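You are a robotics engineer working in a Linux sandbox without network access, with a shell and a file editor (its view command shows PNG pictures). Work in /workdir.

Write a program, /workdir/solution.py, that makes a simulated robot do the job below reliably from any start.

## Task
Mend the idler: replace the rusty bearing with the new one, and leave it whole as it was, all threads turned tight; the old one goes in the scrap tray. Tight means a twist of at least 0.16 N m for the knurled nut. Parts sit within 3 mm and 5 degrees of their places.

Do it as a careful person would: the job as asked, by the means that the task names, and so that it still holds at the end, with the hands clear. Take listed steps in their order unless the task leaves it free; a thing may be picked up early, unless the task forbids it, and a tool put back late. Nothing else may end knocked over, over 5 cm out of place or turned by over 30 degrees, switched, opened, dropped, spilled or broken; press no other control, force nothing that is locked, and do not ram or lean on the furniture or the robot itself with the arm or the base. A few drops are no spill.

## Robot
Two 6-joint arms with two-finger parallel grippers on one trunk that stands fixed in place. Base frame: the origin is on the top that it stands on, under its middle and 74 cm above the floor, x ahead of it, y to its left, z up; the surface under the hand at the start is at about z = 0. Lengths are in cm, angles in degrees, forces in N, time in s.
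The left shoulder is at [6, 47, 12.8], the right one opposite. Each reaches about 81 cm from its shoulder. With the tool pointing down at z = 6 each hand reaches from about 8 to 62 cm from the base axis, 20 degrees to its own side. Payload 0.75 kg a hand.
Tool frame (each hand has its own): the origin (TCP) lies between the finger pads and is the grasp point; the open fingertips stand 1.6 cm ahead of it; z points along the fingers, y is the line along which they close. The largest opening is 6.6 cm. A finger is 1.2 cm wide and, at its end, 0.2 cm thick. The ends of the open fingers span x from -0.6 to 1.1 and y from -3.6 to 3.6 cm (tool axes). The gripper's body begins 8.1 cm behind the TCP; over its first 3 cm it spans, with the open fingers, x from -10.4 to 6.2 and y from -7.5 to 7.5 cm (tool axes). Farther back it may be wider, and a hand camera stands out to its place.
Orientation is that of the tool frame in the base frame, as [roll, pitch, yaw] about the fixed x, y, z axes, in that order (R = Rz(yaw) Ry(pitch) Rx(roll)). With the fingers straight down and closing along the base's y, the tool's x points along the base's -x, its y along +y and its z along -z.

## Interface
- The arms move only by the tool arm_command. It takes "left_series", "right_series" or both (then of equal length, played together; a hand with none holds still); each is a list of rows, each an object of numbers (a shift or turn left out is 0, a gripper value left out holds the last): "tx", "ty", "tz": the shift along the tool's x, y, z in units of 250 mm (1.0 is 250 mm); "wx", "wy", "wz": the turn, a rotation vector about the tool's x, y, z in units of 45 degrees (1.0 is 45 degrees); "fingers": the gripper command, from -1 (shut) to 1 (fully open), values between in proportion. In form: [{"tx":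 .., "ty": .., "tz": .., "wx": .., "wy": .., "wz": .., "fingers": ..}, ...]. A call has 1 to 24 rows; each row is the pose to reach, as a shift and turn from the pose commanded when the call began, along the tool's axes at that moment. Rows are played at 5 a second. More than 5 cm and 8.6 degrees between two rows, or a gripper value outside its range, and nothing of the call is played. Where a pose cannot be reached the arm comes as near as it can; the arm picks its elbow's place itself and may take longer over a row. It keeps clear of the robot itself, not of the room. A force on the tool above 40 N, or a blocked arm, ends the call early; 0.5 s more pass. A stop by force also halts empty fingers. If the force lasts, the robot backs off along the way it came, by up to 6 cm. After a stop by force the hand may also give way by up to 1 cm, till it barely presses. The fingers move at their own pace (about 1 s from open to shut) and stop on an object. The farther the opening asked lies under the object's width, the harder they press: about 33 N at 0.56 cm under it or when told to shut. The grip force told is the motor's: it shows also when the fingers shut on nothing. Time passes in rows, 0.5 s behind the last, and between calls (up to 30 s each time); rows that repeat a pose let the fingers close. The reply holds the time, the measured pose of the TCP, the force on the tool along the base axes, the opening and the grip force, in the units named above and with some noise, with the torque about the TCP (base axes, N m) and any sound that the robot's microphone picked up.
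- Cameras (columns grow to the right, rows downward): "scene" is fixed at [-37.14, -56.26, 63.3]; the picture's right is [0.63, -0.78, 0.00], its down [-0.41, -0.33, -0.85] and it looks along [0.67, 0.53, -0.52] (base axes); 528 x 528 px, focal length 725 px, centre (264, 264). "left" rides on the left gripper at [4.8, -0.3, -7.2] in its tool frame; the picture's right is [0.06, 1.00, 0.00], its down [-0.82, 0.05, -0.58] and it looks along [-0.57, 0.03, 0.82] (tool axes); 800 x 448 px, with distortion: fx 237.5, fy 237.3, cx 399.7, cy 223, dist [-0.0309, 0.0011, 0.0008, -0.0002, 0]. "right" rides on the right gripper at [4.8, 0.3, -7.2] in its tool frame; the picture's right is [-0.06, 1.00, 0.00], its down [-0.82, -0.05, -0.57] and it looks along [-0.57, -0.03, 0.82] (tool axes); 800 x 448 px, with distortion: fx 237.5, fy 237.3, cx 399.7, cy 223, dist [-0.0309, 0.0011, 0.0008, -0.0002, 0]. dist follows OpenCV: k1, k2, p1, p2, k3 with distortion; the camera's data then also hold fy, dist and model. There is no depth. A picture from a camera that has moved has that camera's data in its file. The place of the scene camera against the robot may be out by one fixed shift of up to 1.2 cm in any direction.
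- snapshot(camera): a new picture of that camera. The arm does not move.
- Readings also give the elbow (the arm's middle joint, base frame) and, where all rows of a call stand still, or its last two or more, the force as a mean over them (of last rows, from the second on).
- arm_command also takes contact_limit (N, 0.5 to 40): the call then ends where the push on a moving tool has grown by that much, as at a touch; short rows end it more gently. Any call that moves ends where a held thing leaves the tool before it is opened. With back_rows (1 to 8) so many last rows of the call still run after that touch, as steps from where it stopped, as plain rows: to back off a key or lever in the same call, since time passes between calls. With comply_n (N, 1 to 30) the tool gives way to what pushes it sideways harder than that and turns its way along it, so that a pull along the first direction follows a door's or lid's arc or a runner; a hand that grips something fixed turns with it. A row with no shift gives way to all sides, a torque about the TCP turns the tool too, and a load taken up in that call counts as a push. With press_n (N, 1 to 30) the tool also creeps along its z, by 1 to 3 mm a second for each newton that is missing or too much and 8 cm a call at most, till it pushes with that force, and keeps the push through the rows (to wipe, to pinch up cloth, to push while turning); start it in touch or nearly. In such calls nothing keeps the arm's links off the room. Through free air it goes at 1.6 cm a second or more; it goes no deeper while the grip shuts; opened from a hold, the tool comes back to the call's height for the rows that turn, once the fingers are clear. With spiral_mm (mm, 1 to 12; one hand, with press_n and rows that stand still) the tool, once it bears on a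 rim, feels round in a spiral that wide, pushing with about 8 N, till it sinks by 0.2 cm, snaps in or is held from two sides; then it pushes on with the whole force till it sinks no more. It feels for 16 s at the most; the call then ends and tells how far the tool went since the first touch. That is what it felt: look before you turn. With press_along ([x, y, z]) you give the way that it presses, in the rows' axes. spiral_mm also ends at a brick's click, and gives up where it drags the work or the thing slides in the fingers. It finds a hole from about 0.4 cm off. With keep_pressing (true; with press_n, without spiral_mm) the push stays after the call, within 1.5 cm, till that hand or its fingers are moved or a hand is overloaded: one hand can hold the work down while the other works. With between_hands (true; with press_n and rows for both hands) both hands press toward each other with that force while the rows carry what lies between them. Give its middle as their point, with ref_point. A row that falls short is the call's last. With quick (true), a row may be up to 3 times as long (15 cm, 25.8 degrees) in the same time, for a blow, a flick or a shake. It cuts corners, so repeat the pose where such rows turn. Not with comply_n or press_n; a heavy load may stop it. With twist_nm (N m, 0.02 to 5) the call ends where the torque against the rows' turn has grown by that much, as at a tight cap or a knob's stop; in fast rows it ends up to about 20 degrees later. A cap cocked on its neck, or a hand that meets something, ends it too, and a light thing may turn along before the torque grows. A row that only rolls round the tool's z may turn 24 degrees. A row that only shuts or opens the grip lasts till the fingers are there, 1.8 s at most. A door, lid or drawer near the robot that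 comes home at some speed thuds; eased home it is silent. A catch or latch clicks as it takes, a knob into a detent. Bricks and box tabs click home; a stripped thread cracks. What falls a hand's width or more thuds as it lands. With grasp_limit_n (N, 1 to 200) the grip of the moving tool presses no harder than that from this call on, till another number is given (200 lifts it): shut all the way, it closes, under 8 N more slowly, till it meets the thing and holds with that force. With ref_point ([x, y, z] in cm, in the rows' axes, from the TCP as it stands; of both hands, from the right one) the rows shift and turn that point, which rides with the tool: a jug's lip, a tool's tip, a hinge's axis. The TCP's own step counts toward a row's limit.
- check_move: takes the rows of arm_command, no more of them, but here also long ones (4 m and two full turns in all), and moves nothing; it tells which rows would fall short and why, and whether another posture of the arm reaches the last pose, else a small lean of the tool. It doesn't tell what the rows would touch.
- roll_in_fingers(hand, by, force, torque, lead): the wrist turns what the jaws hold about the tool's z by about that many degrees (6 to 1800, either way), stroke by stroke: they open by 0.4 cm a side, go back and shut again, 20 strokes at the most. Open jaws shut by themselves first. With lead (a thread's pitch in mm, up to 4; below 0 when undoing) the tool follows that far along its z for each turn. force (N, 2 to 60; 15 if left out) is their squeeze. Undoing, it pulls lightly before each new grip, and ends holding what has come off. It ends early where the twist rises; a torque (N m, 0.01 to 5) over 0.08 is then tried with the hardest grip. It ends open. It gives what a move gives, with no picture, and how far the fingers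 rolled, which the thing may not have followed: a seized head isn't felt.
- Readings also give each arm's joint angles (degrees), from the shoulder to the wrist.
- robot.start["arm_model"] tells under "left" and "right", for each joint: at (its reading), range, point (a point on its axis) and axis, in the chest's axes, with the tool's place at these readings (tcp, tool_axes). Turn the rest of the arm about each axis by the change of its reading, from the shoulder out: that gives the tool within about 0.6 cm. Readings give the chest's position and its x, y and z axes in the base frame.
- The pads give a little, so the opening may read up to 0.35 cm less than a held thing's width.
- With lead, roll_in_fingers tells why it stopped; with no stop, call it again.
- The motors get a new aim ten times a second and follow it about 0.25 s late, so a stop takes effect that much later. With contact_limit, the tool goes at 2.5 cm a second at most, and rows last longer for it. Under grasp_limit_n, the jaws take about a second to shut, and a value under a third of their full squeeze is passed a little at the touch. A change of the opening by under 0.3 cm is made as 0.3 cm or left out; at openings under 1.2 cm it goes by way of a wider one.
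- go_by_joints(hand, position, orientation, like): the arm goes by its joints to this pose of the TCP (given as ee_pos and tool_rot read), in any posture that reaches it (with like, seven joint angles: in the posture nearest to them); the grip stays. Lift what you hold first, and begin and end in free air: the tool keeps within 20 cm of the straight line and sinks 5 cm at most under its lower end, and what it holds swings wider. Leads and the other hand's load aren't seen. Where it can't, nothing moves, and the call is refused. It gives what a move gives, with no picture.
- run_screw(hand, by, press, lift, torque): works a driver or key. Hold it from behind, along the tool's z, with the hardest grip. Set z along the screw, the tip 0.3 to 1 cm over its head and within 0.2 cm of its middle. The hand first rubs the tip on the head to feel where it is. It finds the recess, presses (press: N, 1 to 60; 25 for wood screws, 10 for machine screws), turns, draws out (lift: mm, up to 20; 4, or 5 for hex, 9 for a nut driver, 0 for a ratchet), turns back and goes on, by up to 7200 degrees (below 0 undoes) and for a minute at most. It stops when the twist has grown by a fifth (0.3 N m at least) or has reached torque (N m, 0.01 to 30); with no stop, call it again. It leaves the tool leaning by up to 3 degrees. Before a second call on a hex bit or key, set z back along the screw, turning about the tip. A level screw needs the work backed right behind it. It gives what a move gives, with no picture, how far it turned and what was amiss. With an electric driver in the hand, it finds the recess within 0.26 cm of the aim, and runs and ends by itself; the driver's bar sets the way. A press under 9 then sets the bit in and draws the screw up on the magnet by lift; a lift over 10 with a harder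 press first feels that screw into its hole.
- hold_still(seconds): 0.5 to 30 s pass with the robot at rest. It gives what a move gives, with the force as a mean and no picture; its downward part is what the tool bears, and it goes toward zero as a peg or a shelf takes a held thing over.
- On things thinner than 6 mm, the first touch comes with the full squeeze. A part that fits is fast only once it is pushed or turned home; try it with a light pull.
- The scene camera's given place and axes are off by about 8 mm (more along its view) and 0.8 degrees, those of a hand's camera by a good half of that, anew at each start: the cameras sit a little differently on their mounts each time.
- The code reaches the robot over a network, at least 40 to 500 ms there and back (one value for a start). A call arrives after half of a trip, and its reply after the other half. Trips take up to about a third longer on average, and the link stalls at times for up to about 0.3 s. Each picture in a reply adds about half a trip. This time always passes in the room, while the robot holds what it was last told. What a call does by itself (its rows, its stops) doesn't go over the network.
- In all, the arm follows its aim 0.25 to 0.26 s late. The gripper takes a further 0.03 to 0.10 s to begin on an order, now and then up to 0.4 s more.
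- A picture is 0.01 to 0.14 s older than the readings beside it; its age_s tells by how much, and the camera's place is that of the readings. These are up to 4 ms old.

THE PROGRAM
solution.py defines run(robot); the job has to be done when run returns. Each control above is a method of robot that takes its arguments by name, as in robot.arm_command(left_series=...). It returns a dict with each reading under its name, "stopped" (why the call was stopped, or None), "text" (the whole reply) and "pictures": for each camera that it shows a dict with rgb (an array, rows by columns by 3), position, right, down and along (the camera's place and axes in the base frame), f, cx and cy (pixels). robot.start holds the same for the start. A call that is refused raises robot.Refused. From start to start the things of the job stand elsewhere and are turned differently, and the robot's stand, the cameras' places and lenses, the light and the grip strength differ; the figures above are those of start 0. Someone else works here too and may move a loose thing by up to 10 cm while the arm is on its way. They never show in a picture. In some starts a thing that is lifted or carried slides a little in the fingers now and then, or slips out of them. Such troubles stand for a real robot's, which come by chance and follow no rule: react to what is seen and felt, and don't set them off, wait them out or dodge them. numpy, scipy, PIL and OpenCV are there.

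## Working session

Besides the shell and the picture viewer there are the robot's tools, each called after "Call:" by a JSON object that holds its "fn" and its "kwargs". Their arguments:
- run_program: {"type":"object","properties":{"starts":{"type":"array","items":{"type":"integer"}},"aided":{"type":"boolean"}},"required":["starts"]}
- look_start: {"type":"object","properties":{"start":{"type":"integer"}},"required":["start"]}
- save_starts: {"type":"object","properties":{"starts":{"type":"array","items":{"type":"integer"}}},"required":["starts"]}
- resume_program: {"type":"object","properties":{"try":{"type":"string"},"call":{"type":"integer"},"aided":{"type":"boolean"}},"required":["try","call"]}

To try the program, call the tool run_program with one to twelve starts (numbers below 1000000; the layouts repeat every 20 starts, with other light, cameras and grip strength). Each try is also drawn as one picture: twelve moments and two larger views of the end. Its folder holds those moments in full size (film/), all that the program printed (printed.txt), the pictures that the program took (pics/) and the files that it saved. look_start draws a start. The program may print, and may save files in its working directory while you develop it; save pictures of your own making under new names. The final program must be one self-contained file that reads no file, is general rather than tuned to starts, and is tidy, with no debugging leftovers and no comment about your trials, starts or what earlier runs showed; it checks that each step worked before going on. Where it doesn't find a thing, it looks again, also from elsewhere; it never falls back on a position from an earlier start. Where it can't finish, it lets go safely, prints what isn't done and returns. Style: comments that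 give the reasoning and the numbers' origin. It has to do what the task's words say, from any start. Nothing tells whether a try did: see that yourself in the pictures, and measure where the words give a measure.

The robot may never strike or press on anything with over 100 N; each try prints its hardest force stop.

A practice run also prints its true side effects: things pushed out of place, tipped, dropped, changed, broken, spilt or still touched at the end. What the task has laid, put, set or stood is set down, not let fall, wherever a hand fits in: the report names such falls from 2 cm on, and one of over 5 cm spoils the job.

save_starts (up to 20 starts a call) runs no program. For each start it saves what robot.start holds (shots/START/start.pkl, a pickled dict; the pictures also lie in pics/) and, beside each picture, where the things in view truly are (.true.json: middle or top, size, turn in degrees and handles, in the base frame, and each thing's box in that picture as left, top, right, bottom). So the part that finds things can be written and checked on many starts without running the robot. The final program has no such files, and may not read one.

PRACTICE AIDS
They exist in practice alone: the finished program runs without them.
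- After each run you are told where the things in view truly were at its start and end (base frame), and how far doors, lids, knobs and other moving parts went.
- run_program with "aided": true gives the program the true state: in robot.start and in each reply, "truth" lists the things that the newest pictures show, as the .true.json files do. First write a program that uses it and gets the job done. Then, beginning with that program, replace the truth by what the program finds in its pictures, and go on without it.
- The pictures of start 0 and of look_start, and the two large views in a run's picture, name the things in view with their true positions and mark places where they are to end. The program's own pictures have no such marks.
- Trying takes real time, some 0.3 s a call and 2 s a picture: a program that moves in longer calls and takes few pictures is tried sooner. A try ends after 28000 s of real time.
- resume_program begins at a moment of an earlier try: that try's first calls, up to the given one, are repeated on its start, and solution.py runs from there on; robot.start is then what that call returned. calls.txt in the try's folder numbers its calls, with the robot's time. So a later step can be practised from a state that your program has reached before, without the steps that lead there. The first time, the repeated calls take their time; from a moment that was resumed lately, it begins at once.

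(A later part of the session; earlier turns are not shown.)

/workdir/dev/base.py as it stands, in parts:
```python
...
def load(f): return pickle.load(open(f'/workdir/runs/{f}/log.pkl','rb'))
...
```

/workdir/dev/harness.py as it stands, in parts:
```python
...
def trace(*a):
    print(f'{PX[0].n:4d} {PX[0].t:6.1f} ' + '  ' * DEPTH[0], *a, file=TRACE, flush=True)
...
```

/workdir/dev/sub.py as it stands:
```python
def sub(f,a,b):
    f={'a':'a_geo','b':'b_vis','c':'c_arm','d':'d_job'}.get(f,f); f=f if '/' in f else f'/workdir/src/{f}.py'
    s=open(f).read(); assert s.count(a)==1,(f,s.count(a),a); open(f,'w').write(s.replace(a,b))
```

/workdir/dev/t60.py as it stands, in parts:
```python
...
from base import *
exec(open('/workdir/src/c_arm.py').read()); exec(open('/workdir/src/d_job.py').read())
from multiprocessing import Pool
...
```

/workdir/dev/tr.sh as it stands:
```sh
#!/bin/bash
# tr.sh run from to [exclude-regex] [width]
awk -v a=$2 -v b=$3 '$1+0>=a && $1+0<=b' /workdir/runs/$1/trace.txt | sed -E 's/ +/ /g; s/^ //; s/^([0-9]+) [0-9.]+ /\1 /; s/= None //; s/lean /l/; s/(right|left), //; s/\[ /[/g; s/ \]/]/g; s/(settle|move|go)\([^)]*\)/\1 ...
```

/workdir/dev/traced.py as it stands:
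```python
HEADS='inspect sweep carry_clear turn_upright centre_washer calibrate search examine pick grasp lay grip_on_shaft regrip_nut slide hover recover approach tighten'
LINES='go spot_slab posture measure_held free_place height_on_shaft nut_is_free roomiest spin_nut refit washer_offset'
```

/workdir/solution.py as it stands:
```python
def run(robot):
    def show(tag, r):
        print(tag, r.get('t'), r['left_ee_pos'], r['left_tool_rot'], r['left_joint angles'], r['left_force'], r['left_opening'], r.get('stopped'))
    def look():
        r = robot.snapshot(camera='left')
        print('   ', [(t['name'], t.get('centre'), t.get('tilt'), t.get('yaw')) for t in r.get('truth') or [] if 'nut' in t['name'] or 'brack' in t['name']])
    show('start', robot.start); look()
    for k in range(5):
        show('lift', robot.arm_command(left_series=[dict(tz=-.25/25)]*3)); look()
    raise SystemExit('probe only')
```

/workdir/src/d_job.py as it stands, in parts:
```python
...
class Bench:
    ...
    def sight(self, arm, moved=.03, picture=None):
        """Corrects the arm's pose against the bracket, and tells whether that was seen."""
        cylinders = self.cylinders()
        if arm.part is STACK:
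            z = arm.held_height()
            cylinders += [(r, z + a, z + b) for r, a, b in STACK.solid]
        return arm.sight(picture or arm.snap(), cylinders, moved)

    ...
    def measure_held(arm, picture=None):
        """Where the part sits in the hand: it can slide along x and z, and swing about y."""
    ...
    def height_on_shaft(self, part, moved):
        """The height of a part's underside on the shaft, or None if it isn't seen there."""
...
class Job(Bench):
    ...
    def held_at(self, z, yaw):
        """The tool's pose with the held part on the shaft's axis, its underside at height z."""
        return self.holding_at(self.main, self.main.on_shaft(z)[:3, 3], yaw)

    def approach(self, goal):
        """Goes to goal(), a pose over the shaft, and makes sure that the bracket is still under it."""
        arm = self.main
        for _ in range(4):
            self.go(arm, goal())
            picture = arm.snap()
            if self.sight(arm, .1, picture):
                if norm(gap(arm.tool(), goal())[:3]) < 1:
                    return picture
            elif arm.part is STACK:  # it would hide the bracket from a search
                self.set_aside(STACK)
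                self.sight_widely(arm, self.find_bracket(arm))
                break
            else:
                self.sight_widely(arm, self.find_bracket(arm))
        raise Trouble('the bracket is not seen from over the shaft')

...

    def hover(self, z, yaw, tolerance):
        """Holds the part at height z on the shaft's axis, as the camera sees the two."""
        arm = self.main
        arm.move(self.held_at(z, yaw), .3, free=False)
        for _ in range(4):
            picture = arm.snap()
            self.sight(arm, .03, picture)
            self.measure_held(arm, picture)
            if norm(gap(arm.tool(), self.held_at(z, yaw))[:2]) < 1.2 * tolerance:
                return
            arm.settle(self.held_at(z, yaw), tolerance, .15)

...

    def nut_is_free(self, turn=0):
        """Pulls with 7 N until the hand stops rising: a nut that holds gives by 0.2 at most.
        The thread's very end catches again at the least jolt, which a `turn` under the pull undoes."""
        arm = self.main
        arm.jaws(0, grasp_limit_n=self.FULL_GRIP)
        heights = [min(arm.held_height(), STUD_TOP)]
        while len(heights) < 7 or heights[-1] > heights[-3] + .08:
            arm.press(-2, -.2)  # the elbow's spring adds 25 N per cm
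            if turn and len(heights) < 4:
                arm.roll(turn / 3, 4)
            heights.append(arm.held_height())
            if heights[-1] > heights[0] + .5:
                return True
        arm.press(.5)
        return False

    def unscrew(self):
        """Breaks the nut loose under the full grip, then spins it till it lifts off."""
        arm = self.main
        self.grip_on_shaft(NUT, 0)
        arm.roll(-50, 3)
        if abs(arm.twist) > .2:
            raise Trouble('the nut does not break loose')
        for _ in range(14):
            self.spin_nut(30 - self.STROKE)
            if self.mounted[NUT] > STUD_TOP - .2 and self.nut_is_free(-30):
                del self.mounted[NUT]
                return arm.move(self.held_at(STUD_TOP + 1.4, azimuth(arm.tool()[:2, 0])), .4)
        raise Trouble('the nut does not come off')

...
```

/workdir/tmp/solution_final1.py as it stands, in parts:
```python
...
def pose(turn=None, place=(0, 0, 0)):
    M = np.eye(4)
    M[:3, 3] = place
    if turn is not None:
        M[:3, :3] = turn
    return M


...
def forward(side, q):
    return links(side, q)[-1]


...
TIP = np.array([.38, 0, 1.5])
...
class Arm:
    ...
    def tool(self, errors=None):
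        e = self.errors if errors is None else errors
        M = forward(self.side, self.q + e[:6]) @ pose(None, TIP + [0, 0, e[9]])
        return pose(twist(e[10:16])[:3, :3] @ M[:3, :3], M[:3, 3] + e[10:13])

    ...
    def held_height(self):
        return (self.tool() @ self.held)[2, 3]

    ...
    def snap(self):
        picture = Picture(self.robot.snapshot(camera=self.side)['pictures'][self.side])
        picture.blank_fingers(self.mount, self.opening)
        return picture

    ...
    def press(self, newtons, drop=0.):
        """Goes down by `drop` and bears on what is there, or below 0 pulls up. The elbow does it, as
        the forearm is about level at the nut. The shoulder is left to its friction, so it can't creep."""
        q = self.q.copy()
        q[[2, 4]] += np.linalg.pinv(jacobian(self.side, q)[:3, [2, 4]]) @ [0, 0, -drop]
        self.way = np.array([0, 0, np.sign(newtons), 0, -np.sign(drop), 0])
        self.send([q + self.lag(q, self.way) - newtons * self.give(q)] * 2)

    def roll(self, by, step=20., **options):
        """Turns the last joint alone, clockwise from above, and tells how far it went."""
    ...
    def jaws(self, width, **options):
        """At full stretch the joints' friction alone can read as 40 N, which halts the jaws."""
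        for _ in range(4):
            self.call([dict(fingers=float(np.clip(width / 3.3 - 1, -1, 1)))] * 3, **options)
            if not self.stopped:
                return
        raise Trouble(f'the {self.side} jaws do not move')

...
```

```bash
cd /workdir && cp tmp/solution_final1.py solution.py && cat > dev/t70.py <<'E'
import glob,pickle,re,sys,numpy as np
sys.path.insert(0,'/workdir/tmp'); from solution_final1 import *
np.set_printoptions(precision=2,suppress=True,linewidth=200)
rows=[]
for r in sorted(glob.glob('/workdir/runs/*')):
    k=int(r.split('/')[-1][:3])
    if k<int(sys.argv[1]): continue
    try: L=pickle.load(open(r+'/log.pkl','rb')); T=open(r+'/trace.txt').read().split('\n')
    except Exception: continue
    C={c['n']:c for c in L['calls']}
    last=None
    for l in T:
        m=re.match(r'\s*(\d+) .*roll\((-?\d+\.?\d*), (20|15)',l)
        if m: last=int(m[1])
        m=re.match(r'\s*(\d+) .*nut_is_free\((.*?)\) = (\w+)',l)
        if m and last:
            n=int(m[1]); P=np.array([(forward(C[i]['side'],C[i]['q'])@pose(None,TIP+[0,0,.6]))[:3,3] for i in range(last+1,n+1) if i in C])
            rows.append((r.split('/')[-1],m[2],m[3],P-P[0],C[n]['q'][2]))
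for kind in ('-30',''):
    F=[x for x in rows if x[1]==kind and x[2]=='False']; Tt=[x for x in rows if x[1]==kind and x[2]=='True']
    print('turn',kind,'holds',len(F),'free',len(Tt))
    if F:
        print(' holds: max rise pct',np.percentile([x[3][:,2].max() for x in F],[50,90,99,100]),'sideways',np.percentile([norm(x[3][:,:2],axis=1).max() for x in F],[50,90,99,100]))
        for x in sorted(F,key=lambda x:-norm(x[3],axis=1).max())[:4]: print('   ',x[0],round(x[4]),x[3][:,2],norm(x[3][:,:2],axis=1))
    if Tt:
        print(' free: calls',np.bincount([len(x[3]) for x in Tt]))
        for x in sorted(Tt,key=lambda x:-len(x[3]))[:12]: print('   ',x[0],round(x[4]),x[3][:,2],norm(x[3][-1,:2]).round(2))
E
python3 dev/t70.py 40
```

```text
turn -30 holds 85 free 136
 holds: max rise pct [0.04 0.09 0.18 0.19] sideways [0.17 0.27 0.71 0.79]
    062_start220 89 [0.   0.   0.07 0.07 0.11 0.15 0.15 0.14 0.14 0.14 0.12] [0.   0.02 0.22 0.27 0.44 0.65 0.74 0.76 0.77 0.77 0.79]
    050_start194 118 [0.   0.01 0.03 0.04 0.08 0.09 0.08 0.06 0.06 0.08 0.06] [0.   0.02 0.11 0.11 0.18 0.25 0.46 0.58 0.64 0.69 0.69]
    053_start200 89 [0.   0.03 0.03 0.07 0.08 0.12 0.12 0.14 0.15 0.15 0.12] [0.   0.07 0.14 0.18 0.33 0.39 0.49 0.53 0.54 0.55 0.59]
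    061_start364 81 [0.   0.01 0.02 0.04 0.05 0.06 0.08 0.11 0.11 0.11 0.08] [0.   0.01 0.06 0.09 0.22 0.24 0.44 0.47 0.47 0.48 0.44]
 free: calls [ 0  0  0 26  0 59  0 27 12  6  3  3]
    047_start171 84 [0.   0.01 0.11 0.12 0.15 0.18 0.19 0.24 0.38 0.51 0.66] 1.26
    053_start199 82 [0.   0.11 0.16 0.25 0.29 0.27 0.34 0.37 0.42 0.46 0.52] 0.23
    061_start366 67 [0.   0.01 0.01 0.03 0.02 0.02 0.13 0.21 0.26 0.3  0.74] 0.1
    047_start168 108 [0.   0.01 0.03 0.03 0.09 0.09 0.13 0.17 0.41 0.59] 0.58
    047_start171 83 [0.   0.07 0.12 0.12 0.15 0.16 0.16 0.18 0.42 0.68] 0.74
    062_start220 88 [ 0.   -0.    0.04  0.21  0.22  0.31  0.43  0.42  0.47  0.72] 0.46
    047_start168 109 [0.   0.04 0.08 0.09 0.13 0.14 0.17 0.43 0.66] 0.56
    047_start168 108 [0.   0.01 0.09 0.09 0.16 0.27 0.28 0.43 0.58] 0.84
    047_start171 83 [0.   0.01 0.02 0.02 0.13 0.3  0.38 0.44 0.59] 1.22
    047_start171 83 [0.   0.   0.1  0.1  0.26 0.35 0.42 0.54 0.74] 1.15
    048_start195 81 [0.   0.   0.01 0.01 0.02 0.02 0.2  0.43 0.55] 0.42
    062_start229 102 [0.   0.01 0.01 0.01 0.01 0.01 0.17 0.38 0.56] 0.25
turn  holds 232 free 52
 holds: max rise pct [0.01 0.05 0.17 0.48] sideways [0.02 0.07 0.45 0.63]
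    043_start169 103 [0.   0.07 0.1  0.12 0.15 0.3  0.48 0.3 ] [0.   0.07 0.08 0.08 0.1  0.27 0.47 0.36]
    053_start214 118 [ 0.    0.05 -0.    0.    0.02  0.02  0.04  0.03] [0.   0.11 0.22 0.34 0.5  0.53 0.63 0.63]
    062_start227 125 [0.   0.03 0.1  0.1  0.1  0.08 0.11 0.06] [0.   0.14 0.24 0.24 0.25 0.38 0.52 0.46]
    053_start198 65 [0.   0.01 0.01 0.01 0.03 0.02 0.04 0.04] [0.   0.03 0.02 0.13 0.21 0.29 0.41 0.4 ]
 free: calls [ 0  0  4 23 16  5  3  1]
    046_start174 118 [0.   0.01 0.08 0.09 0.09 0.39 0.74] 0.75
    041_start139 82 [0.   0.02 0.04 0.1  0.41 0.66] 0.54
    041_start147 124 [0.   0.09 0.12 0.14 0.43 0.73] 0.67
    045_start160 87 [0.   0.01 0.05 0.09 0.3  0.58] 0.45
    041_start124 80 [0.   0.04 0.14 0.4  0.82] 0.68
    041_start140 87 [0.   0.07 0.18 0.38 0.71] 0.51
    041_start151 84 [0.   0.08 0.09 0.49 0.67] 0.65
    043_start159 82 [0.   0.07 0.17 0.45 0.77] 0.57
    045_start168 107 [0.   0.13 0.31 0.41 0.57] 0.63
    041_start155 81 [0.   0.15 0.42 0.66] 0.45
    041_start185 33 [0.   0.02 0.47 0.94] 0.51
    042_start144 80 [0.   0.14 0.52 0.8 ] 0.69
```

```bash
cd /workdir && python3 - <<'E'
exec(open('/workdir/dev/sub.py').read())
s=open('src/d_job.py').read()
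old=s[s.index('    def nut_is_free(self, turn=0):'):s.index('    def unscrew(self):')]
sub('d',old,'''    def pull_nut(self, lead, clear, turn=0):
        """Pulls until the hand stops rising, and tells whether the nut got to the height `clear`.
        The elbow's spring makes 25 N of each cm of `lead`. The thread's very end
        catches again at the least jolt, which a `turn` under the pull undoes."""
        arm, heights = self.main, []
        while len(heights) < 6 or heights[-1] > heights[-3] + .08:
            arm.press(-2, -lead)
            if turn and len(heights) < 3:
                arm.roll(turn / 3, 4)
            heights.append(arm.held_height())
            if heights[-1] > clear:
                return True
        return False

    def nut_is_free(self, turn=0):
        """Tries the nut with a pull of 7 N. As the joints' friction may swallow that,
        one that isn't then seen on the stud gets 12 N, about half the idler's weight."""
        arm = self.main
        arm.jaws(0, grasp_limit_n=self.FULL_GRIP)
        self.sight_held()  # the jaws creep up the nut as they turn it
        clear = min(arm.held_height(), STUD_TOP) + .5  # a nut that holds gives by about 0.2
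        if self.pull_nut(.2, clear, turn):
            return True
        seen = self.height_on_shaft(NUT, .05)
        if (seen is None or seen > STUD_TOP) and self.pull_nut(.4, clear + .2):
            return True
        arm.press(.5)
        return False

''')
sub('d','''    def hover(self, z, yaw, tolerance):''','''    def sight_held(self):
        """Measures the bracket and the held part in one picture."""
        picture = self.main.snap()
        self.sight(self.main, .03, picture)
        self.measure_held(self.main, picture)

    def hover(self, z, yaw, tolerance):''')
sub('d','''            picture = arm.snap()
            self.sight(arm, .03, picture)
            self.measure_held(arm, picture)
            if norm(gap(arm.tool(), self.held_at(z, yaw))[:2])''','''            self.sight_held()
            if norm(gap(arm.tool(), self.held_at(z, yaw))[:2])''')
E
sed -i 's/nut_is_free roomiest/nut_is_free pull_nut roomiest/' dev/traced.py && python3 dev/build.py until=nutoff verbose
```

```text
(no output)
```

Call:
{"fn": "run_program", "kwargs": {"starts": [525,545,565,420,426,427,428,429,431,434,439,424], "aided": true}}

```text
start 525: the program ran to its end; ended at 305 s after 174 calls; force stops 1, the hardest at 40 N; side effects: none; picture: runs/066_start525/film.png
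truly, at the start (base frame, cm): idler bracket middle [41.0, 4.7, 5.5], turned -57.0 degrees; new bearing middle [38.3, 35.3, 1.5], turned -165.0 degrees; step pulley middle [41.0, 4.7, 6.4], turned -57.0 degrees; flanged bush middle [41.0, 4.7, 8.4], turned -57.0 degrees; end washer middle [41.0, 4.7, 9.9], turned -57.0 degrees; knurled nut middle [41.0, 4.7, 10.9], turned -57.0 degrees; scrap top [42.2, -27.1, 0.4], turned -122.0 degrees; spares board middle [38.6, 37.6, 0.8], turned -123.0 degrees; scrap tray middle [42.2, -27.1, 1.3], turned -122.0 degrees; pulley leaflet middle [62.3, 1.2, 13.3], turned -87.0 degrees
truly, at the end (base frame, cm): idler bracket middle [41.0, 4.7, 5.5], turned -57.0 degrees; new bearing middle [38.3, 35.3, 1.5], turned -165.0 degrees; step pulley middle [41.0, 4.6, 6.4], turned -57.0 degrees; flanged bush middle [41.0, 4.6, 8.4], turned -57.0 degrees; end washer middle [41.1, 4.6, 9.9], turned -57.0 degrees; knurled nut middle [36.8, 21.0, 0.8], turned 71.0 degrees; scrap top [42.2, -27.1, 0.4], turned -122.0 degrees; spares board middle [38.6, 37.6, 0.8], turned -123.0 degrees; scrap tray middle [42.2, -27.1, 1.3], turned -122.0 degrees; pulley leaflet middle [62.3, 1.2, 13.3], turned -87.0 degrees
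survey@0 nutoff@34 DONE 174 304.3 left wall 562 cpu 6

start 545: the program ran to its end; ended at 299 s after 181 calls; force stops 0; side effects: none; picture: runs/066_start545/film.png
truly, at the start (base frame, cm): idler bracket middle [41.0, 4.7, 5.5], turned -57.0 degrees; new bearing middle [38.3, 35.3, 1.5], turned -165.0 degrees; step pulley middle [41.0, 4.7, 6.4], turned -57.0 degrees; flanged bush middle [41.0, 4.7, 8.4], turned -57.0 degrees; end washer middle [41.0, 4.7, 9.9], turned -57.0 degrees; knurled nut middle [41.0, 4.7, 10.9], turned -57.0 degrees; scrap top [42.2, -27.1, 0.4], turned -122.0 degrees; scrap tray middle [42.2, -27.1, 1.3], turned -122.0 degrees; pulley leaflet middle [62.3, 1.2, 13.3], turned -87.0 degrees; spares board middle [38.6, 37.6, 0.8], turned -123.0 degrees
truly, at the end (base frame, cm): idler bracket middle [41.0, 4.7, 5.5], turned -57.0 degrees; new bearing middle [38.3, 35.3, 1.5], turned -165.0 degrees; step pulley middle [41.0, 4.6, 6.4], turned -57.0 degrees; flanged bush middle [41.0, 4.6, 8.4], turned -57.0 degrees; end washer middle [41.1, 4.6, 9.9], turned -57.0 degrees; knurled nut middle [31.2, 17.7, 0.8], turned 93.0 degrees; scrap top [42.2, -27.1, 0.4], turned -122.0 degrees; spares board middle [38.6, 37.6, 0.8], turned -123.0 degrees; scrap tray middle [42.2, -27.1, 1.3], turned -122.0 degrees; pulley leaflet middle [62.3, 1.2, 13.3], turned -87.0 degrees
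survey@0 nutoff@34 DONE 181 298.9 left wall 594 cpu 5

start 565: the program ran to its end; ended at 328 s after 201 calls; force stops 0; side effects: none; picture: runs/066_start565/film.png
truly, at the start (base frame, cm): idler bracket middle [41.0, 4.7, 5.5], turned -57.0 degrees; new bearing middle [38.3, 35.3, 1.5], turned -165.0 degrees; step pulley middle [41.0, 4.7, 6.4], turned -57.0 degrees; flanged bush middle [41.0, 4.7, 8.4], turned -57.0 degrees; end washer middle [41.0, 4.7, 9.9], turned -57.0 degrees; knurled nut middle [41.0, 4.7, 10.9], turned -57.0 degrees; scrap top [42.2, -27.1, 0.4], turned -122.0 degrees; scrap tray middle [42.2, -27.1, 1.3], turned -122.0 degrees; pulley leaflet middle [62.3, 1.2, 13.3], turned -87.0 degrees; spares board middle [38.6, 37.6, 0.8], turned -123.0 degrees
truly, at the end (base frame, cm): idler bracket middle [41.0, 4.7, 5.5], turned -57.0 degrees; new bearing middle [38.3, 35.3, 1.5], turned -165.0 degrees; step pulley middle [41.0, 4.7, 6.4], turned -57.0 degrees; flanged bush middle [41.0, 4.7, 8.4], turned -57.0 degrees; end washer middle [41.0, 4.7, 9.9], turned -57.0 degrees; knurled nut middle [35.9, 20.9, 0.8], turned 66.0 degrees; scrap top [42.2, -27.1, 0.4], turned -122.0 degrees; spares board middle [38.6, 37.6, 0.8], turned -123.0 degrees; scrap tray middle [42.2, -27.1, 1.3], turned -122.0 degrees; pulley leaflet middle [62.3, 1.2, 13.3], turned -87.0 degrees
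survey@0 nutoff@34 DONE 201 327.4 left wall 576 cpu 6

start 420: the program ran to its end; ended at 275 s after 137 calls; force stops 0; side effects: none; picture: runs/066_start420/film.png
truly, at the start (base frame, cm): idler bracket middle [22.5, -7.5, 5.5], turned -139.0 degrees; new bearing middle [33.2, 19.4, 1.1], turned -25.0 degrees; step pulley middle [22.5, -7.5, 6.4], turned -139.0 degrees; flanged bush middle [22.5, -7.5, 8.4], turned -139.0 degrees; end washer middle [22.5, -7.5, 9.9], turned -139.0 degrees; knurled nut middle [22.5, -7.5, 10.9], turned -139.0 degrees; scrap top [28.3, -32.3, 0.4], turned -126.0 degrees; scrap tray middle [28.3, -32.3, 1.3], turned -126.0 degrees; spares board middle [28.1, 24.3, 0.8], turned -98.0 degrees
truly, at the end (base frame, cm): idler bracket middle [22.5, -7.5, 5.5], turned -139.0 degrees; new bearing middle [33.2, 19.4, 1.1], turned -25.0 degrees; step pulley middle [22.5, -7.5, 6.4], turned -139.0 degrees; flanged bush middle [22.5, -7.5, 8.4], turned -139.0 degrees; end washer middle [22.5, -7.5, 9.9], turned -139.0 degrees; knurled nut middle [9.3, -17.7, 0.8], turned 84.0 degrees; scrap top [28.3, -32.3, 0.4], turned -126.0 degrees; scrap tray middle [28.3, -32.3, 1.3], turned -126.0 degrees; spares board middle [28.1, 24.3, 0.8], turned -98.0 degrees; pulley leaflet middle [48.4, -5.3, 13.3], turned -92.0 degrees
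survey@0 nutoff@32 DONE 137 274.1 right wall 540 cpu 5

start 426: the program ran to its end; ended at 289 s after 152 calls; force stops 0; side effects: none; picture: runs/066_start426/film.png
truly, at the start (base frame, cm): idler bracket middle [23.3, 1.7, 5.5], turned -159.0 degrees; new bearing middle [34.4, 37.9, 1.5], turned -13.0 degrees; step pulley middle [23.3, 1.7, 6.4], turned -159.0 degrees; flanged bush middle [23.3, 1.7, 8.4], turned -159.0 degrees; end washer middle [23.3, 1.7, 9.9], turned -159.0 degrees; knurled nut middle [23.3, 1.7, 10.9], turned -159.0 degrees; scrap top [29.8, -23.5, 0.4], turned -92.0 degrees; pulley leaflet middle [49.3, -1.4, 13.3], turned -89.0 degrees; scrap tray middle [29.8, -23.5, 1.3], turned -92.0 degrees; spares board middle [30.0, 36.5, 0.8], turned -91.0 degrees
truly, at the end (base frame, cm): idler bracket middle [23.3, 1.7, 5.5], turned -159.0 degrees; step pulley middle [23.3, 1.7, 6.4], turned -159.0 degrees; flanged bush middle [23.3, 1.7, 8.4], turned -159.0 degrees; end washer middle [23.3, 1.7, 9.9], turned -159.0 degrees; knurled nut middle [19.5, 18.1, 0.8], turned 46.0 degrees; scrap top [29.8, -23.5, 0.4], turned -92.0 degrees; spares board middle [30.0, 36.5, 0.8], turned -91.0 degrees; scrap tray middle [29.8, -23.5, 1.3], turned -92.0 degrees; pulley leaflet middle [49.3, -1.4, 13.3], turned -89.0 degrees
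survey@0 nutoff@33 DONE 152 288.6 left wall 553 cpu 5

start 427: the program ran to its end; ended at 301 s after 140 calls; force stops 0; side effects: none; picture: runs/066_start427/film.png
truly, at the start (base frame, cm): idler bracket middle [5.5, 20.3, 5.5], turned -63.0 degrees; new bearing middle [26.2, 31.4, 1.1], turned 180.0 degrees; step pulley middle [5.5, 20.3, 6.4], turned -63.0 degrees; end washer middle [5.5, 20.3, 9.9], turned -63.0 degrees; knurled nut middle [5.5, 20.3, 10.9], turned -63.0 degrees; scrap top [25.5, -21.4, 0.4], turned -65.0 degrees; spares board middle [24.5, 39.2, 0.8], turned -69.0 degrees; scrap tray middle [25.5, -21.4, 1.3], turned -65.0 degrees; pulley leaflet middle [46.7, 4.0, 13.3], turned -88.0 degrees
truly, at the end (base frame, cm): idler bracket middle [5.5, 20.3, 5.5], turned -63.0 degrees; step pulley middle [5.5, 20.3, 6.4], turned -63.0 degrees; end washer middle [5.5, 20.3, 9.9], turned -63.0 degrees; knurled nut middle [22.2, 15.7, 0.8], turned -169.0 degrees; scrap top [25.5, -21.4, 0.4], turned -65.0 degrees; spares board middle [24.5, 39.2, 0.8], turned -69.0 degrees; pulley leaflet middle [46.7, 4.0, 13.3], turned -88.0 degrees; scrap tray middle [25.5, -21.4, 1.3], turned -65.0 degrees
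survey@0 nutoff@33 DONE 140 299.9 left wall 564 cpu 5

start 428: the program ran to its end; ended at 307 s after 184 calls; force stops 0; side effects: none; picture: runs/066_start428/film.png
truly, at the start (base frame, cm): idler bracket middle [23.5, 17.2, 5.5], turned -132.0 degrees; new bearing middle [32.3, 39.9, 1.5], turned 58.0 degrees; step pulley middle [23.5, 17.2, 6.4], turned -132.0 degrees; flanged bush middle [23.5, 17.2, 8.4], turned -132.0 degrees; end washer middle [23.5, 17.2, 9.9], turned -132.0 degrees; knurled nut middle [23.5, 17.2, 10.9], turned -132.0 degrees; scrap top [28.0, -22.1, 0.4], turned -114.0 degrees; spares board middle [31.3, 35.6, 0.8], turned -99.0 degrees; pulley leaflet middle [49.6, 12.8, 13.3], turned -92.0 degrees; scrap tray middle [28.0, -22.1, 1.3], turned -114.0 degrees
truly, at the end (base frame, cm): idler bracket middle [20.8, 19.5, 5.5], turned -161.0 degrees; new bearing middle [32.3, 39.9, 1.5], turned 58.0 degrees; step pulley middle [20.8, 19.5, 6.4], turned -162.0 degrees; flanged bush middle [20.8, 19.5, 8.4], turned -162.0 degrees; end washer middle [20.8, 19.5, 9.9], turned -162.0 degrees; knurled nut middle [4.3, 18.6, 0.8], turned -164.0 degrees; scrap top [28.0, -22.1, 0.4], turned -114.0 degrees; spares board middle [31.3, 35.6, 0.8], turned -99.0 degrees; scrap tray middle [28.0, -22.1, 1.3], turned -114.0 degrees; pulley leaflet middle [49.6, 12.8, 13.3], turned -92.0 degrees
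survey@0 nutoff@34 [131: the jaws missed the nut] DONE 184 306.8 left wall 612 cpu 6

start 429: the program ran to its end; ended at 241 s after 138 calls; force stops 0; side effects: none; picture: runs/066_start429/film.png
truly, at the start (base frame, cm): idler bracket middle [27.1, 15.8, 5.5], turned -76.0 degrees; new bearing middle [26.1, 34.3, 1.1], turned 41.0 degrees; step pulley middle [27.1, 15.8, 6.4], turned -76.0 degrees; flanged bush middle [27.1, 15.8, 8.4], turned -76.0 degrees; end washer middle [27.1, 15.8, 9.9], turned -76.0 degrees; knurled nut middle [27.1, 15.8, 10.9], turned -76.0 degrees; scrap top [25.8, -20.1, 0.4], turned -112.0 degrees; pulley leaflet middle [47.0, 11.0, 13.3], turned -93.0 degrees; spares board middle [28.0, 42.4, 0.8], turned -87.0 degrees; scrap tray middle [25.8, -20.1, 1.3], turned -112.0 degrees
truly, at the end (base frame, cm): idler bracket middle [27.1, 15.8, 5.5], turned -75.0 degrees; new bearing middle [26.1, 34.3, 1.1], turned 41.0 degrees; step pulley middle [27.1, 15.8, 6.4], turned -75.0 degrees; flanged bush middle [27.1, 15.8, 8.4], turned -75.0 degrees; end washer middle [27.1, 15.8, 9.9], turned -75.0 degrees; knurled nut middle [10.1, 17.4, 0.8], turned 133.0 degrees; scrap top [25.8, -20.1, 0.4], turned -112.0 degrees; spares board middle [28.0, 42.4, 0.8], turned -87.0 degrees; scrap tray middle [25.8, -20.1, 1.3], turned -112.0 degrees; pulley leaflet middle [47.0, 11.0, 13.3], turned -93.0 degrees
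survey@0 nutoff@34 DONE 138 241.4 left wall 483 cpu 5

start 431: the program ran to its end; ended at 279 s after 135 calls; force stops 0; side effects: none; picture: runs/066_start431/film.png
truly, at the start (base frame, cm): idler bracket middle [23.7, 5.9, 5.5], turned -80.0 degrees; new bearing middle [36.2, 37.6, 1.5], turned 79.0 degrees; step pulley middle [23.7, 5.9, 6.4], turned -80.0 degrees; flanged bush middle [23.7, 5.9, 8.4], turned -80.0 degrees; end washer middle [23.7, 5.9, 9.9], turned -80.0 degrees; knurled nut middle [23.7, 5.9, 10.9], turned -80.0 degrees; scrap top [37.9, -28.4, 0.4], turned -99.0 degrees; pulley leaflet middle [54.4, 17.0, 13.3], turned -89.0 degrees; scrap tray middle [37.9, -28.4, 1.3], turned -99.0 degrees; spares board middle [33.9, 34.7, 0.8], turned -88.0 degrees
truly, at the end (base frame, cm): idler bracket middle [23.7, 5.9, 5.5], turned -80.0 degrees; new bearing middle [36.2, 37.6, 1.5], turned 79.0 degrees; step pulley middle [23.7, 5.9, 6.4], turned -80.0 degrees; end washer middle [23.7, 5.9, 9.9], turned -80.0 degrees; knurled nut middle [34.3, 19.3, 0.8], turned 174.0 degrees; scrap top [37.9, -28.4, 0.4], turned -99.0 degrees; spares board middle [33.9, 34.7, 0.8], turned -88.0 degrees; pulley leaflet middle [54.4, 17.0, 13.3], turned -89.0 degrees; scrap tray middle [37.9, -28.4, 1.3], turned -99.0 degrees
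survey@0 nutoff@33 DONE 135 278.2 left wall 530 cpu 5

start 434: the program ran to its end; ended at 238 s after 121 calls; force stops 0; side effects: none; picture: runs/066_start434/film.png
truly, at the start (base frame, cm): idler bracket middle [12.7, 17.8, 5.5], turned -93.0 degrees; new bearing middle [26.8, 27.8, 1.5], turned 9.0 degrees; step pulley middle [12.7, 17.8, 6.4], turned -93.0 degrees; end washer middle [12.7, 17.8, 9.9], turned -93.0 degrees; knurled nut middle [12.7, 17.8, 10.9], turned -93.0 degrees; scrap top [16.7, -29.8, 0.4], turned -92.0 degrees; spares board middle [26.6, 35.3, 0.8], turned -117.0 degrees; scrap tray middle [16.7, -29.8, 1.3], turned -92.0 degrees
truly, at the end (base frame, cm): idler bracket middle [12.7, 17.8, 5.5], turned -93.0 degrees; new bearing middle [26.8, 27.8, 1.5], turned 9.0 degrees; step pulley middle [12.7, 17.8, 6.4], turned -93.0 degrees; flanged bush middle [12.7, 17.8, 8.4], turned -93.0 degrees; end washer middle [12.7, 17.8, 9.9], turned -93.0 degrees; knurled nut middle [0.4, 19.6, 0.8], turned 103.0 degrees; scrap top [16.7, -29.8, 0.4], turned -92.0 degrees; spares board middle [26.6, 35.3, 0.8], turned -117.0 degrees; scrap tray middle [16.7, -29.8, 1.3], turned -92.0 degrees; pulley leaflet middle [37.4, -5.7, 13.3], turned -93.0 degrees
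survey@0 nutoff@33 DONE 121 237.5 left wall 452 cpu 5

start 439: the program ran to its end; ended at 240 s after 129 calls; force stops 0; side effects: none; picture: runs/066_start439/film.png
truly, at the start (base frame, cm): idler bracket middle [32.6, 11.2, 5.5], turned -132.0 degrees; new bearing middle [33.8, 39.5, 1.5], turned -139.0 degrees; step pulley middle [32.6, 11.2, 6.4], turned -132.0 degrees; flanged bush middle [32.6, 11.2, 8.4], turned -132.0 degrees; end washer middle [32.6, 11.2, 9.9], turned -132.0 degrees; knurled nut middle [32.6, 11.2, 10.9], turned -132.0 degrees; scrap top [34.6, -28.9, 0.4], turned -61.0 degrees; pulley leaflet middle [54.4, 9.7, 13.3], turned -90.0 degrees; spares board middle [31.9, 36.9, 0.8], turned -104.0 degrees; scrap tray middle [34.6, -28.9, 1.3], turned -61.0 degrees
truly, at the end (base frame, cm): idler bracket middle [32.6, 11.2, 5.5], turned -132.0 degrees; step pulley middle [32.6, 11.2, 6.4], turned -132.0 degrees; flanged bush middle [32.6, 11.2, 8.4], turned -132.0 degrees; end washer middle [32.6, 11.2, 9.9], turned -132.0 degrees; knurled nut middle [18.7, 20.5, 0.8], turned 97.0 degrees; scrap top [34.6, -28.9, 0.4], turned -61.0 degrees; spares board middle [31.9, 36.9, 0.8], turned -104.0 degrees; scrap tray middle [34.6, -28.9, 1.3], turned -61.0 degrees; pulley leaflet middle [54.4, 9.7, 13.3], turned -90.0 degrees
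survey@0 nutoff@34 DONE 129 240.0 left wall 476 cpu 5

start 424: the program ran to its end; ended at 284 s after 144 calls; force stops 0; side effects: none; picture: runs/066_start424/film.png
truly, at the start (base frame, cm): idler bracket middle [22.0, 5.2, 5.5], turned -102.0 degrees; new bearing middle [37.7, 40.6, 1.5], turned 142.0 degrees; step pulley middle [22.0, 5.2, 6.4], turned -102.0 degrees; end washer middle [22.0, 5.2, 9.9], turned -102.0 degrees; knurled nut middle [22.0, 5.2, 10.9], turned -102.0 degrees; scrap top [41.9, -18.9, 0.4], turned -61.0 degrees; scrap tray middle [41.9, -18.9, 1.3], turned -61.0 degrees; pulley leaflet middle [57.7, 8.7, 13.3], turned -86.0 degrees; spares board middle [36.6, 34.6, 0.8], turned -70.0 degrees
truly, at the end (base frame, cm): idler bracket middle [22.0, 5.2, 5.5], turned -102.0 degrees; new bearing middle [37.7, 40.6, 1.5], turned 142.0 degrees; step pulley middle [22.0, 5.2, 6.4], turned -102.0 degrees; flanged bush middle [22.0, 5.2, 8.4], turned -102.0 degrees; end washer middle [22.0, 5.2, 9.9], turned -102.0 degrees; knurled nut middle [17.4, 21.5, 0.8], turned 115.0 degrees; scrap top [41.9, -18.9, 0.4], turned -61.0 degrees; spares board middle [36.6, 34.6, 0.8], turned -70.0 degrees; scrap tray middle [41.9, -18.9, 1.3], turned -61.0 degrees; pulley leaflet middle [57.7, 8.7, 13.3], turned -86.0 degrees
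survey@0 nutoff@33 DONE 144 283.9 left wall 545 cpu 5
```

```bash
cd /workdir && dev/tr.sh 066_start428 100 172 "TRUE (step|fl|end|sp|scrap|new)| roll\(-10" 150 | sed 's/open //' | cut -c1-140
```

```text
100 . tip [-0.21 -0.26 11.37] l1.8 q5 -165 2.56 Mz -0.01 part [-0.33 0.07 10.77]/1.2 F [-5.9 9.1 -14.9]
101 . tip [-0.29 -0.23 11.4] l2.0 q5 -165 2.56 Mz 0.04 part [-0.42 0.1 10.8]/1.4 F [-7.4 9.1 -15.4]
102 . tip [-0.34 -0.22 11.4] l2.1 q5 -165 2.56 Mz 0.05 part [-0.47 0.11 10.8]/1.5 F [-4.1 6.8 -15.5]
103 . tip [-0.4 -0.19 11.41] l2.4 q5 -165 2.56 Mz 0.03 part [-0.53 0.14 10.81]/1.7 F [-7.1 8.8 -16.2]
103 pull_nut(0.20, 11.25, -30) = False tip [-0.4 -0.19 11.41] l2.4 q5 -165 2.56 Mz 0.03 part [-0.53 0.14 10.81]/1.7 
104 TRUE idler bracket [23.0, 17.3, 5.5] 0 -136.0
104 TRUE knurled nut [23.0, 17.3, 11.5] 0 -48.0
104 sighted False shift [-0. 0. -0.]
104 height_on_shaft(nut, 0.05) tip [-0.4 -0.19 11.41] l2.4 q5 -165 2.56 Mz 0.03 part [-0.54 0.14 10.81]/1.7 
105 . tip [-0.58 -0.07 11.42] l3.0 q5 -165 2.56 Mz 0.04 part [-0.72 0.26 10.83]/2.3 F [-8.7 10.2 -20.8]
106 . tip [-0.74 0.04 11.45] l3.6 q5 -165 2.56 Mz 0.03 part [-0.88 0.38 10.86]/2.9 F [-7.7 8.9 -19.3]
107 . tip [-0.92 0.19 11.52] l4.2 q5 -165 2.56 Mz -0.02 part [-1.07 0.53 10.94]/3.5 F [-6.2 9.5 -20.6]
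108 . tip [-1.06 0.28 11.56] l4.8 q5 -165 2.56 Mz 0.03 part [-1.21 0.63 10.97]/4.1 F [-5.6 6.9 -19.7]
109 . tip [-1.21 0.41 11.59] l5.4 q5 -165 2.56 Mz 0.03 part [-1.36 0.76 11.01]/4.7 F [-7.2 8.5 -19.9]
110 . tip [-1.34 0.58 11.65] l5.9 q5 -165 2.54 Mz 0.01 part [-1.5 0.93 11.08]/5.3 F [-7.1 8.9 -20.9]
111 . tip [-1.44 0.61 11.63] l6.4 q5 -165 2.54 Mz 0.03 part [-1.6 0.97 11.06]/5.8 F [-5.2 6. -20.5]
111 pull_nut(0.40, 11.45) = False tip [-1.44 0.61 11.63] l6.4 q5 -165 2.54 Mz 0.03 part [-1.6 0.97 11.06]/5.8 
112 . tip [-1.62 0.37 11.52] l6.1 q5 -165 2.54 Mz -0.11 part [-1.77 0.72 10.94]/5.4 F [3.2 -12.6 -0.2]
112 nut_is_free(-30) = False tip [-1.62 0.37 11.52] l6.1 q5 -165 2.54 Mz -0.11 part [-1.77 0.72 10.94]/5.4 
122 settle tip [-0.11 -0.5 11.51] l0.5 q5 -166 4.58 Mz 0.09 
123 roll(331.67) = 331.77 tip [1.04 0.79 10.52] l2.4 q5 166 4.45 Mz 0.05 
124 TRUE idler bracket [20.8, 19.5, 5.5] 0 -161.0
124 TRUE knurled nut [20.8, 19.5, 11.5] 0 17.0
124 sighted False shift [-0. 0. -0.]
124 height_on_shaft(nut, 0.05) tip [1.04 0.79 10.52] l2.4 q5 166 4.45 Mz 0.05 
125 roll(-90.10) = -88.36 tip [1.36 1.72 10.54] l3.1 q5 78 4.47 Mz -0.27 
126 TRUE knurled nut [20.8, 19.5, 11.5] 0 14.0
126 sighted False shift [-0. 0.01 -0.]
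126 height_on_shaft(nut, 0.40) tip [1.35 1.72 10.53] l3.1 q5 78 4.47 Mz -0.27 
127 roll(88.26) = 86.49 tip [0.98 0.86 10.45] l2.5 q5 164 4.45 Mz 0.01 
128 sighted False shift [-0. 0. -0.]
128 height_on_shaft(nut, 0.10) tip [0.98 0.86 10.45] l2.5 q5 164 4.45 Mz 0.01 
130 settle tip [0.2 -0.3 11.38] l0.9 q5 163 4.45 Mz -0.06 
131 grip(nut, [24.22 17.78 10.76]/0.0, 18) = False tip [0.1 -0.31 11.42] l0.9 q5 163 0.00 Mz -0.01 
131 TROUBLE the jaws missed the nut
134 move tip [0.1 -0.32 14.4] l0.7 q5 164 4.70 Mz 0.07 
136 go tip [-0.32 1.66 14.43] l0.4 q5 1 4.70 Mz -0.08 
137 sighted False shift [-0. 0. -0.]
137 sighted True shift [1.04 -2.77 0.01]
138 sighted True shift [0.01 -0.01 -0.]
138 height_on_shaft(nut, 0.20) = 10.73 tip [2.47 -0.65 14.44] l0.3 q5 1 4.70 Mz -0.08 
140 < recover tip [2.47 -0.65 14.44] l0.3 q5 1 4.70 Mz -0.08 
142 go tip [0.18 -0.06 13.32] l0.5 q5 0 3.91 Mz -0.04 
143 sighted True shift [-0.05 -0.05 0.01]
143 < approach = pic tip [0.15 -0.12 13.33] l0.5 q5 0 3.91 Mz -0.04 
145 settle tip [-0.04 0.04 13.79] l0.5 q5 0 3.91 Mz 0.02 
146 move tip [0.08 -0.05 11.68] l0.8 q5 1 3.91 Mz -0.01 
147 sighted True shift [0.02 0. 0.01]
152 settle tip [0.02 0.02 11.29] l0.5 q5 0 3.91 Mz 0.01 
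153 grip(nut, [21.49 20.16 10.73]/0.0, 200) = True tip [-0.01 0.01 11.3] l0.5 q5 0 2.50 Mz 0.03 part [-0. -0. 10.73]/0.0 
153 < grip_on_shaft tip [-0.01 0.01 11.3] l0.5 q5 0 2.50 Mz 0.03 part [-0. -0. 10.73]/0.0 
154 . tip [-0.04 -0.04 11.34] l0.4 q5 -49 2.50 Mz 0.00 part [-0.02 -0.04 10.77]/0.1 F [1.8 -1.5 -0.5]
154 roll(-50, 3) = -49.53 tip [-0.04 -0.04 11.34] l0.4 q5 -49 2.50 Mz 0.00 part [-0.02 -0.04 10.77]/0.1 
157 settle tip [-0.36 -0.02 11.33] l0.5 q5 -49 4.49 Mz -0.05 
158 roll(215.39) = 215.37 tip [0.22 -0.21 11.3] l0.5 q5 166 4.49 Mz 0.01 
159 TRUE knurled nut [20.8, 19.5, 11.6] 0 63.0
159 sighted True shift [-0.01 0.04 -0.01]
159 height_on_shaft(nut, 0.05) = 10.80 tip [0.2 -0.18 11.3] l0.7 q5 166 4.49 Mz 0.01 
159 settle tip [0.2 -0.18 11.3] l0.7 q5 166 4.49 Mz 0.01 
160 grip(nut, [21.48 20.14 10.8]/0.0, 18) = True tip [0.2 -0.19 11.3] l0.6 q5 166 2.52 Mz 0.04 part [0. 0. 10.8]/0.5 
160 < regrip_nut tip [0.2 -0.19 11.3] l0.6 q5 166 2.52 Mz 0.04 part [0. 0. 10.8]/0.5 
161 . tip [0.2 -0.19 11.3] l0.6 q5 166 2.52 Mz 0.01 part [0. 0. 10.8]/0.5 F [-5. 6.6 -8.7]
162 . tip [-0.08 -0.29 11.45] l0.4 q5 -136 2.52 Mz -0.02 part [-0.01 -0.03 10.95]/0.2 F [-2.1 5.2 -4.4]
162 roll(-302, 20) = -301.39 tip [-0.08 -0.29 11.45] l0.4 q5 -136 2.52 Mz -0.02 part [-0.01 -0.03 10.95]/0.2 
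162 spin_nut(-302) = True tip [-0.08 -0.29 11.45] l0.4 q5 -136 2.52 Mz -0.02 part [-0.01 -0.03 10.95]/0.2 
163 . tip [-0.08 -0.29 11.45] l0.6 q5 -136 2.48 Mz 0.02 part [-0.02 -0.03 10.95]/0.4 F [-1.74 5.31 -3.62]
164 TRUE knurled nut [20.8, 19.5, 11.7] 1 4.0
164 sighted True shift [0.04 0.01 0.03]
164 measure_held(pic) = True tip [-0.05 -0.27 11.48] l0.6 q5 -136 2.48 Mz 0.02 part [0.01 0.03 10.92]/1.1 held [-0.31 0.01 0.55]/0.4
165 . tip [-0.03 -0.28 11.7] l0.5 q5 -136 2.48 Mz 0.04 part [0.03 0.02 11.14]/0.9 F [-3.1 3.7 -7.4]
166 . tip [0.03 -0.28 11.75] l0.5 q5 -145 2.48 Mz -0.07 part [0.04 0.03 11.2]/0.9 F [-1.6 2.3 -6.2]
167 . tip [0.04 -0.31 12.01] l0.4 q5 -146 2.48 Mz 0.01 part [0.04 -0. 11.46]/0.7 F [-2.4 4.3 -8.7]
168 . tip [0.07 -0.32 12.04] l0.6 q5 -155 2.48 Mz -0.07 part [0.03 -0.02 11.49]/0.8 F [-1.5 1.8 -6.5]
168 pull_nut(0.20, 11.40, -30) = True tip [0.07 -0.32 12.04] l0.6 q5 -155 2.48 Mz -0.07 part [0.03 -0.02 11.49]/0.8 
168 nut_is_free(-30) = True tip [0.07 -0.32 12.04] l0.6 q5 -155 2.48 Mz -0.07 part [0.03 -0.02 11.49]/0.8 
169 . tip [0.1 -0.19 12.93] l0.6 q5 -155 2.48 Mz 0.02 part [0.06 0.13 12.39]/0.2 F [0. 2. -8.9]
169 move tip [0.1 -0.19 12.93] l0.6 q5 -155 2.48 Mz 0.02 part [0.06 0.13 12.39]/0.2 
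169 free_place(5, [2]) = [20. 3. 0.]/0.0 
169 free_place(4.37, [1], [20. 3. 0.]/0.0) = [5. 19. 0.]/0.0 
169 roomiest(nut, [-62.05 -47.05 -32.05 -17.05 -2.05 12.95 27.95 42.95 57.95 72.95 87.95 102.95 117.95 132.95 147.95 162.95 177.95 192.95 20
170 . tip [-14.1 -0.75 12.99] l0.4 q5 -23 2.48 Mz 0.05 part [-13.96 -1.03 12.44]/0.3 F [2.9 -10.5 3.4]
171 . tip [-16.57 -0.9 3.21] l0.7 q5 1 2.48 Mz -0.06 part [-16.58 -1.22 2.66]/0.3 F [-0.1 -2.8 5.8]
171 go tip [-16.57 -0.9 3.21] l0.7 q5 1 2.48 Mz -0.06 part [-16.58 -1.22 2.66]/0.3 
172 TRUE knurled nut [4.1, 18.6, 3.4] 0 -165.0
172 measure_held(left) = True tip [-16.57 -0.9 3.21] l0.7 q5 1 2.48 Mz -0.06 part [-16.58 -1.2 2.69]/0.2 held [-0.29 0.01 0.52]/0.5
```

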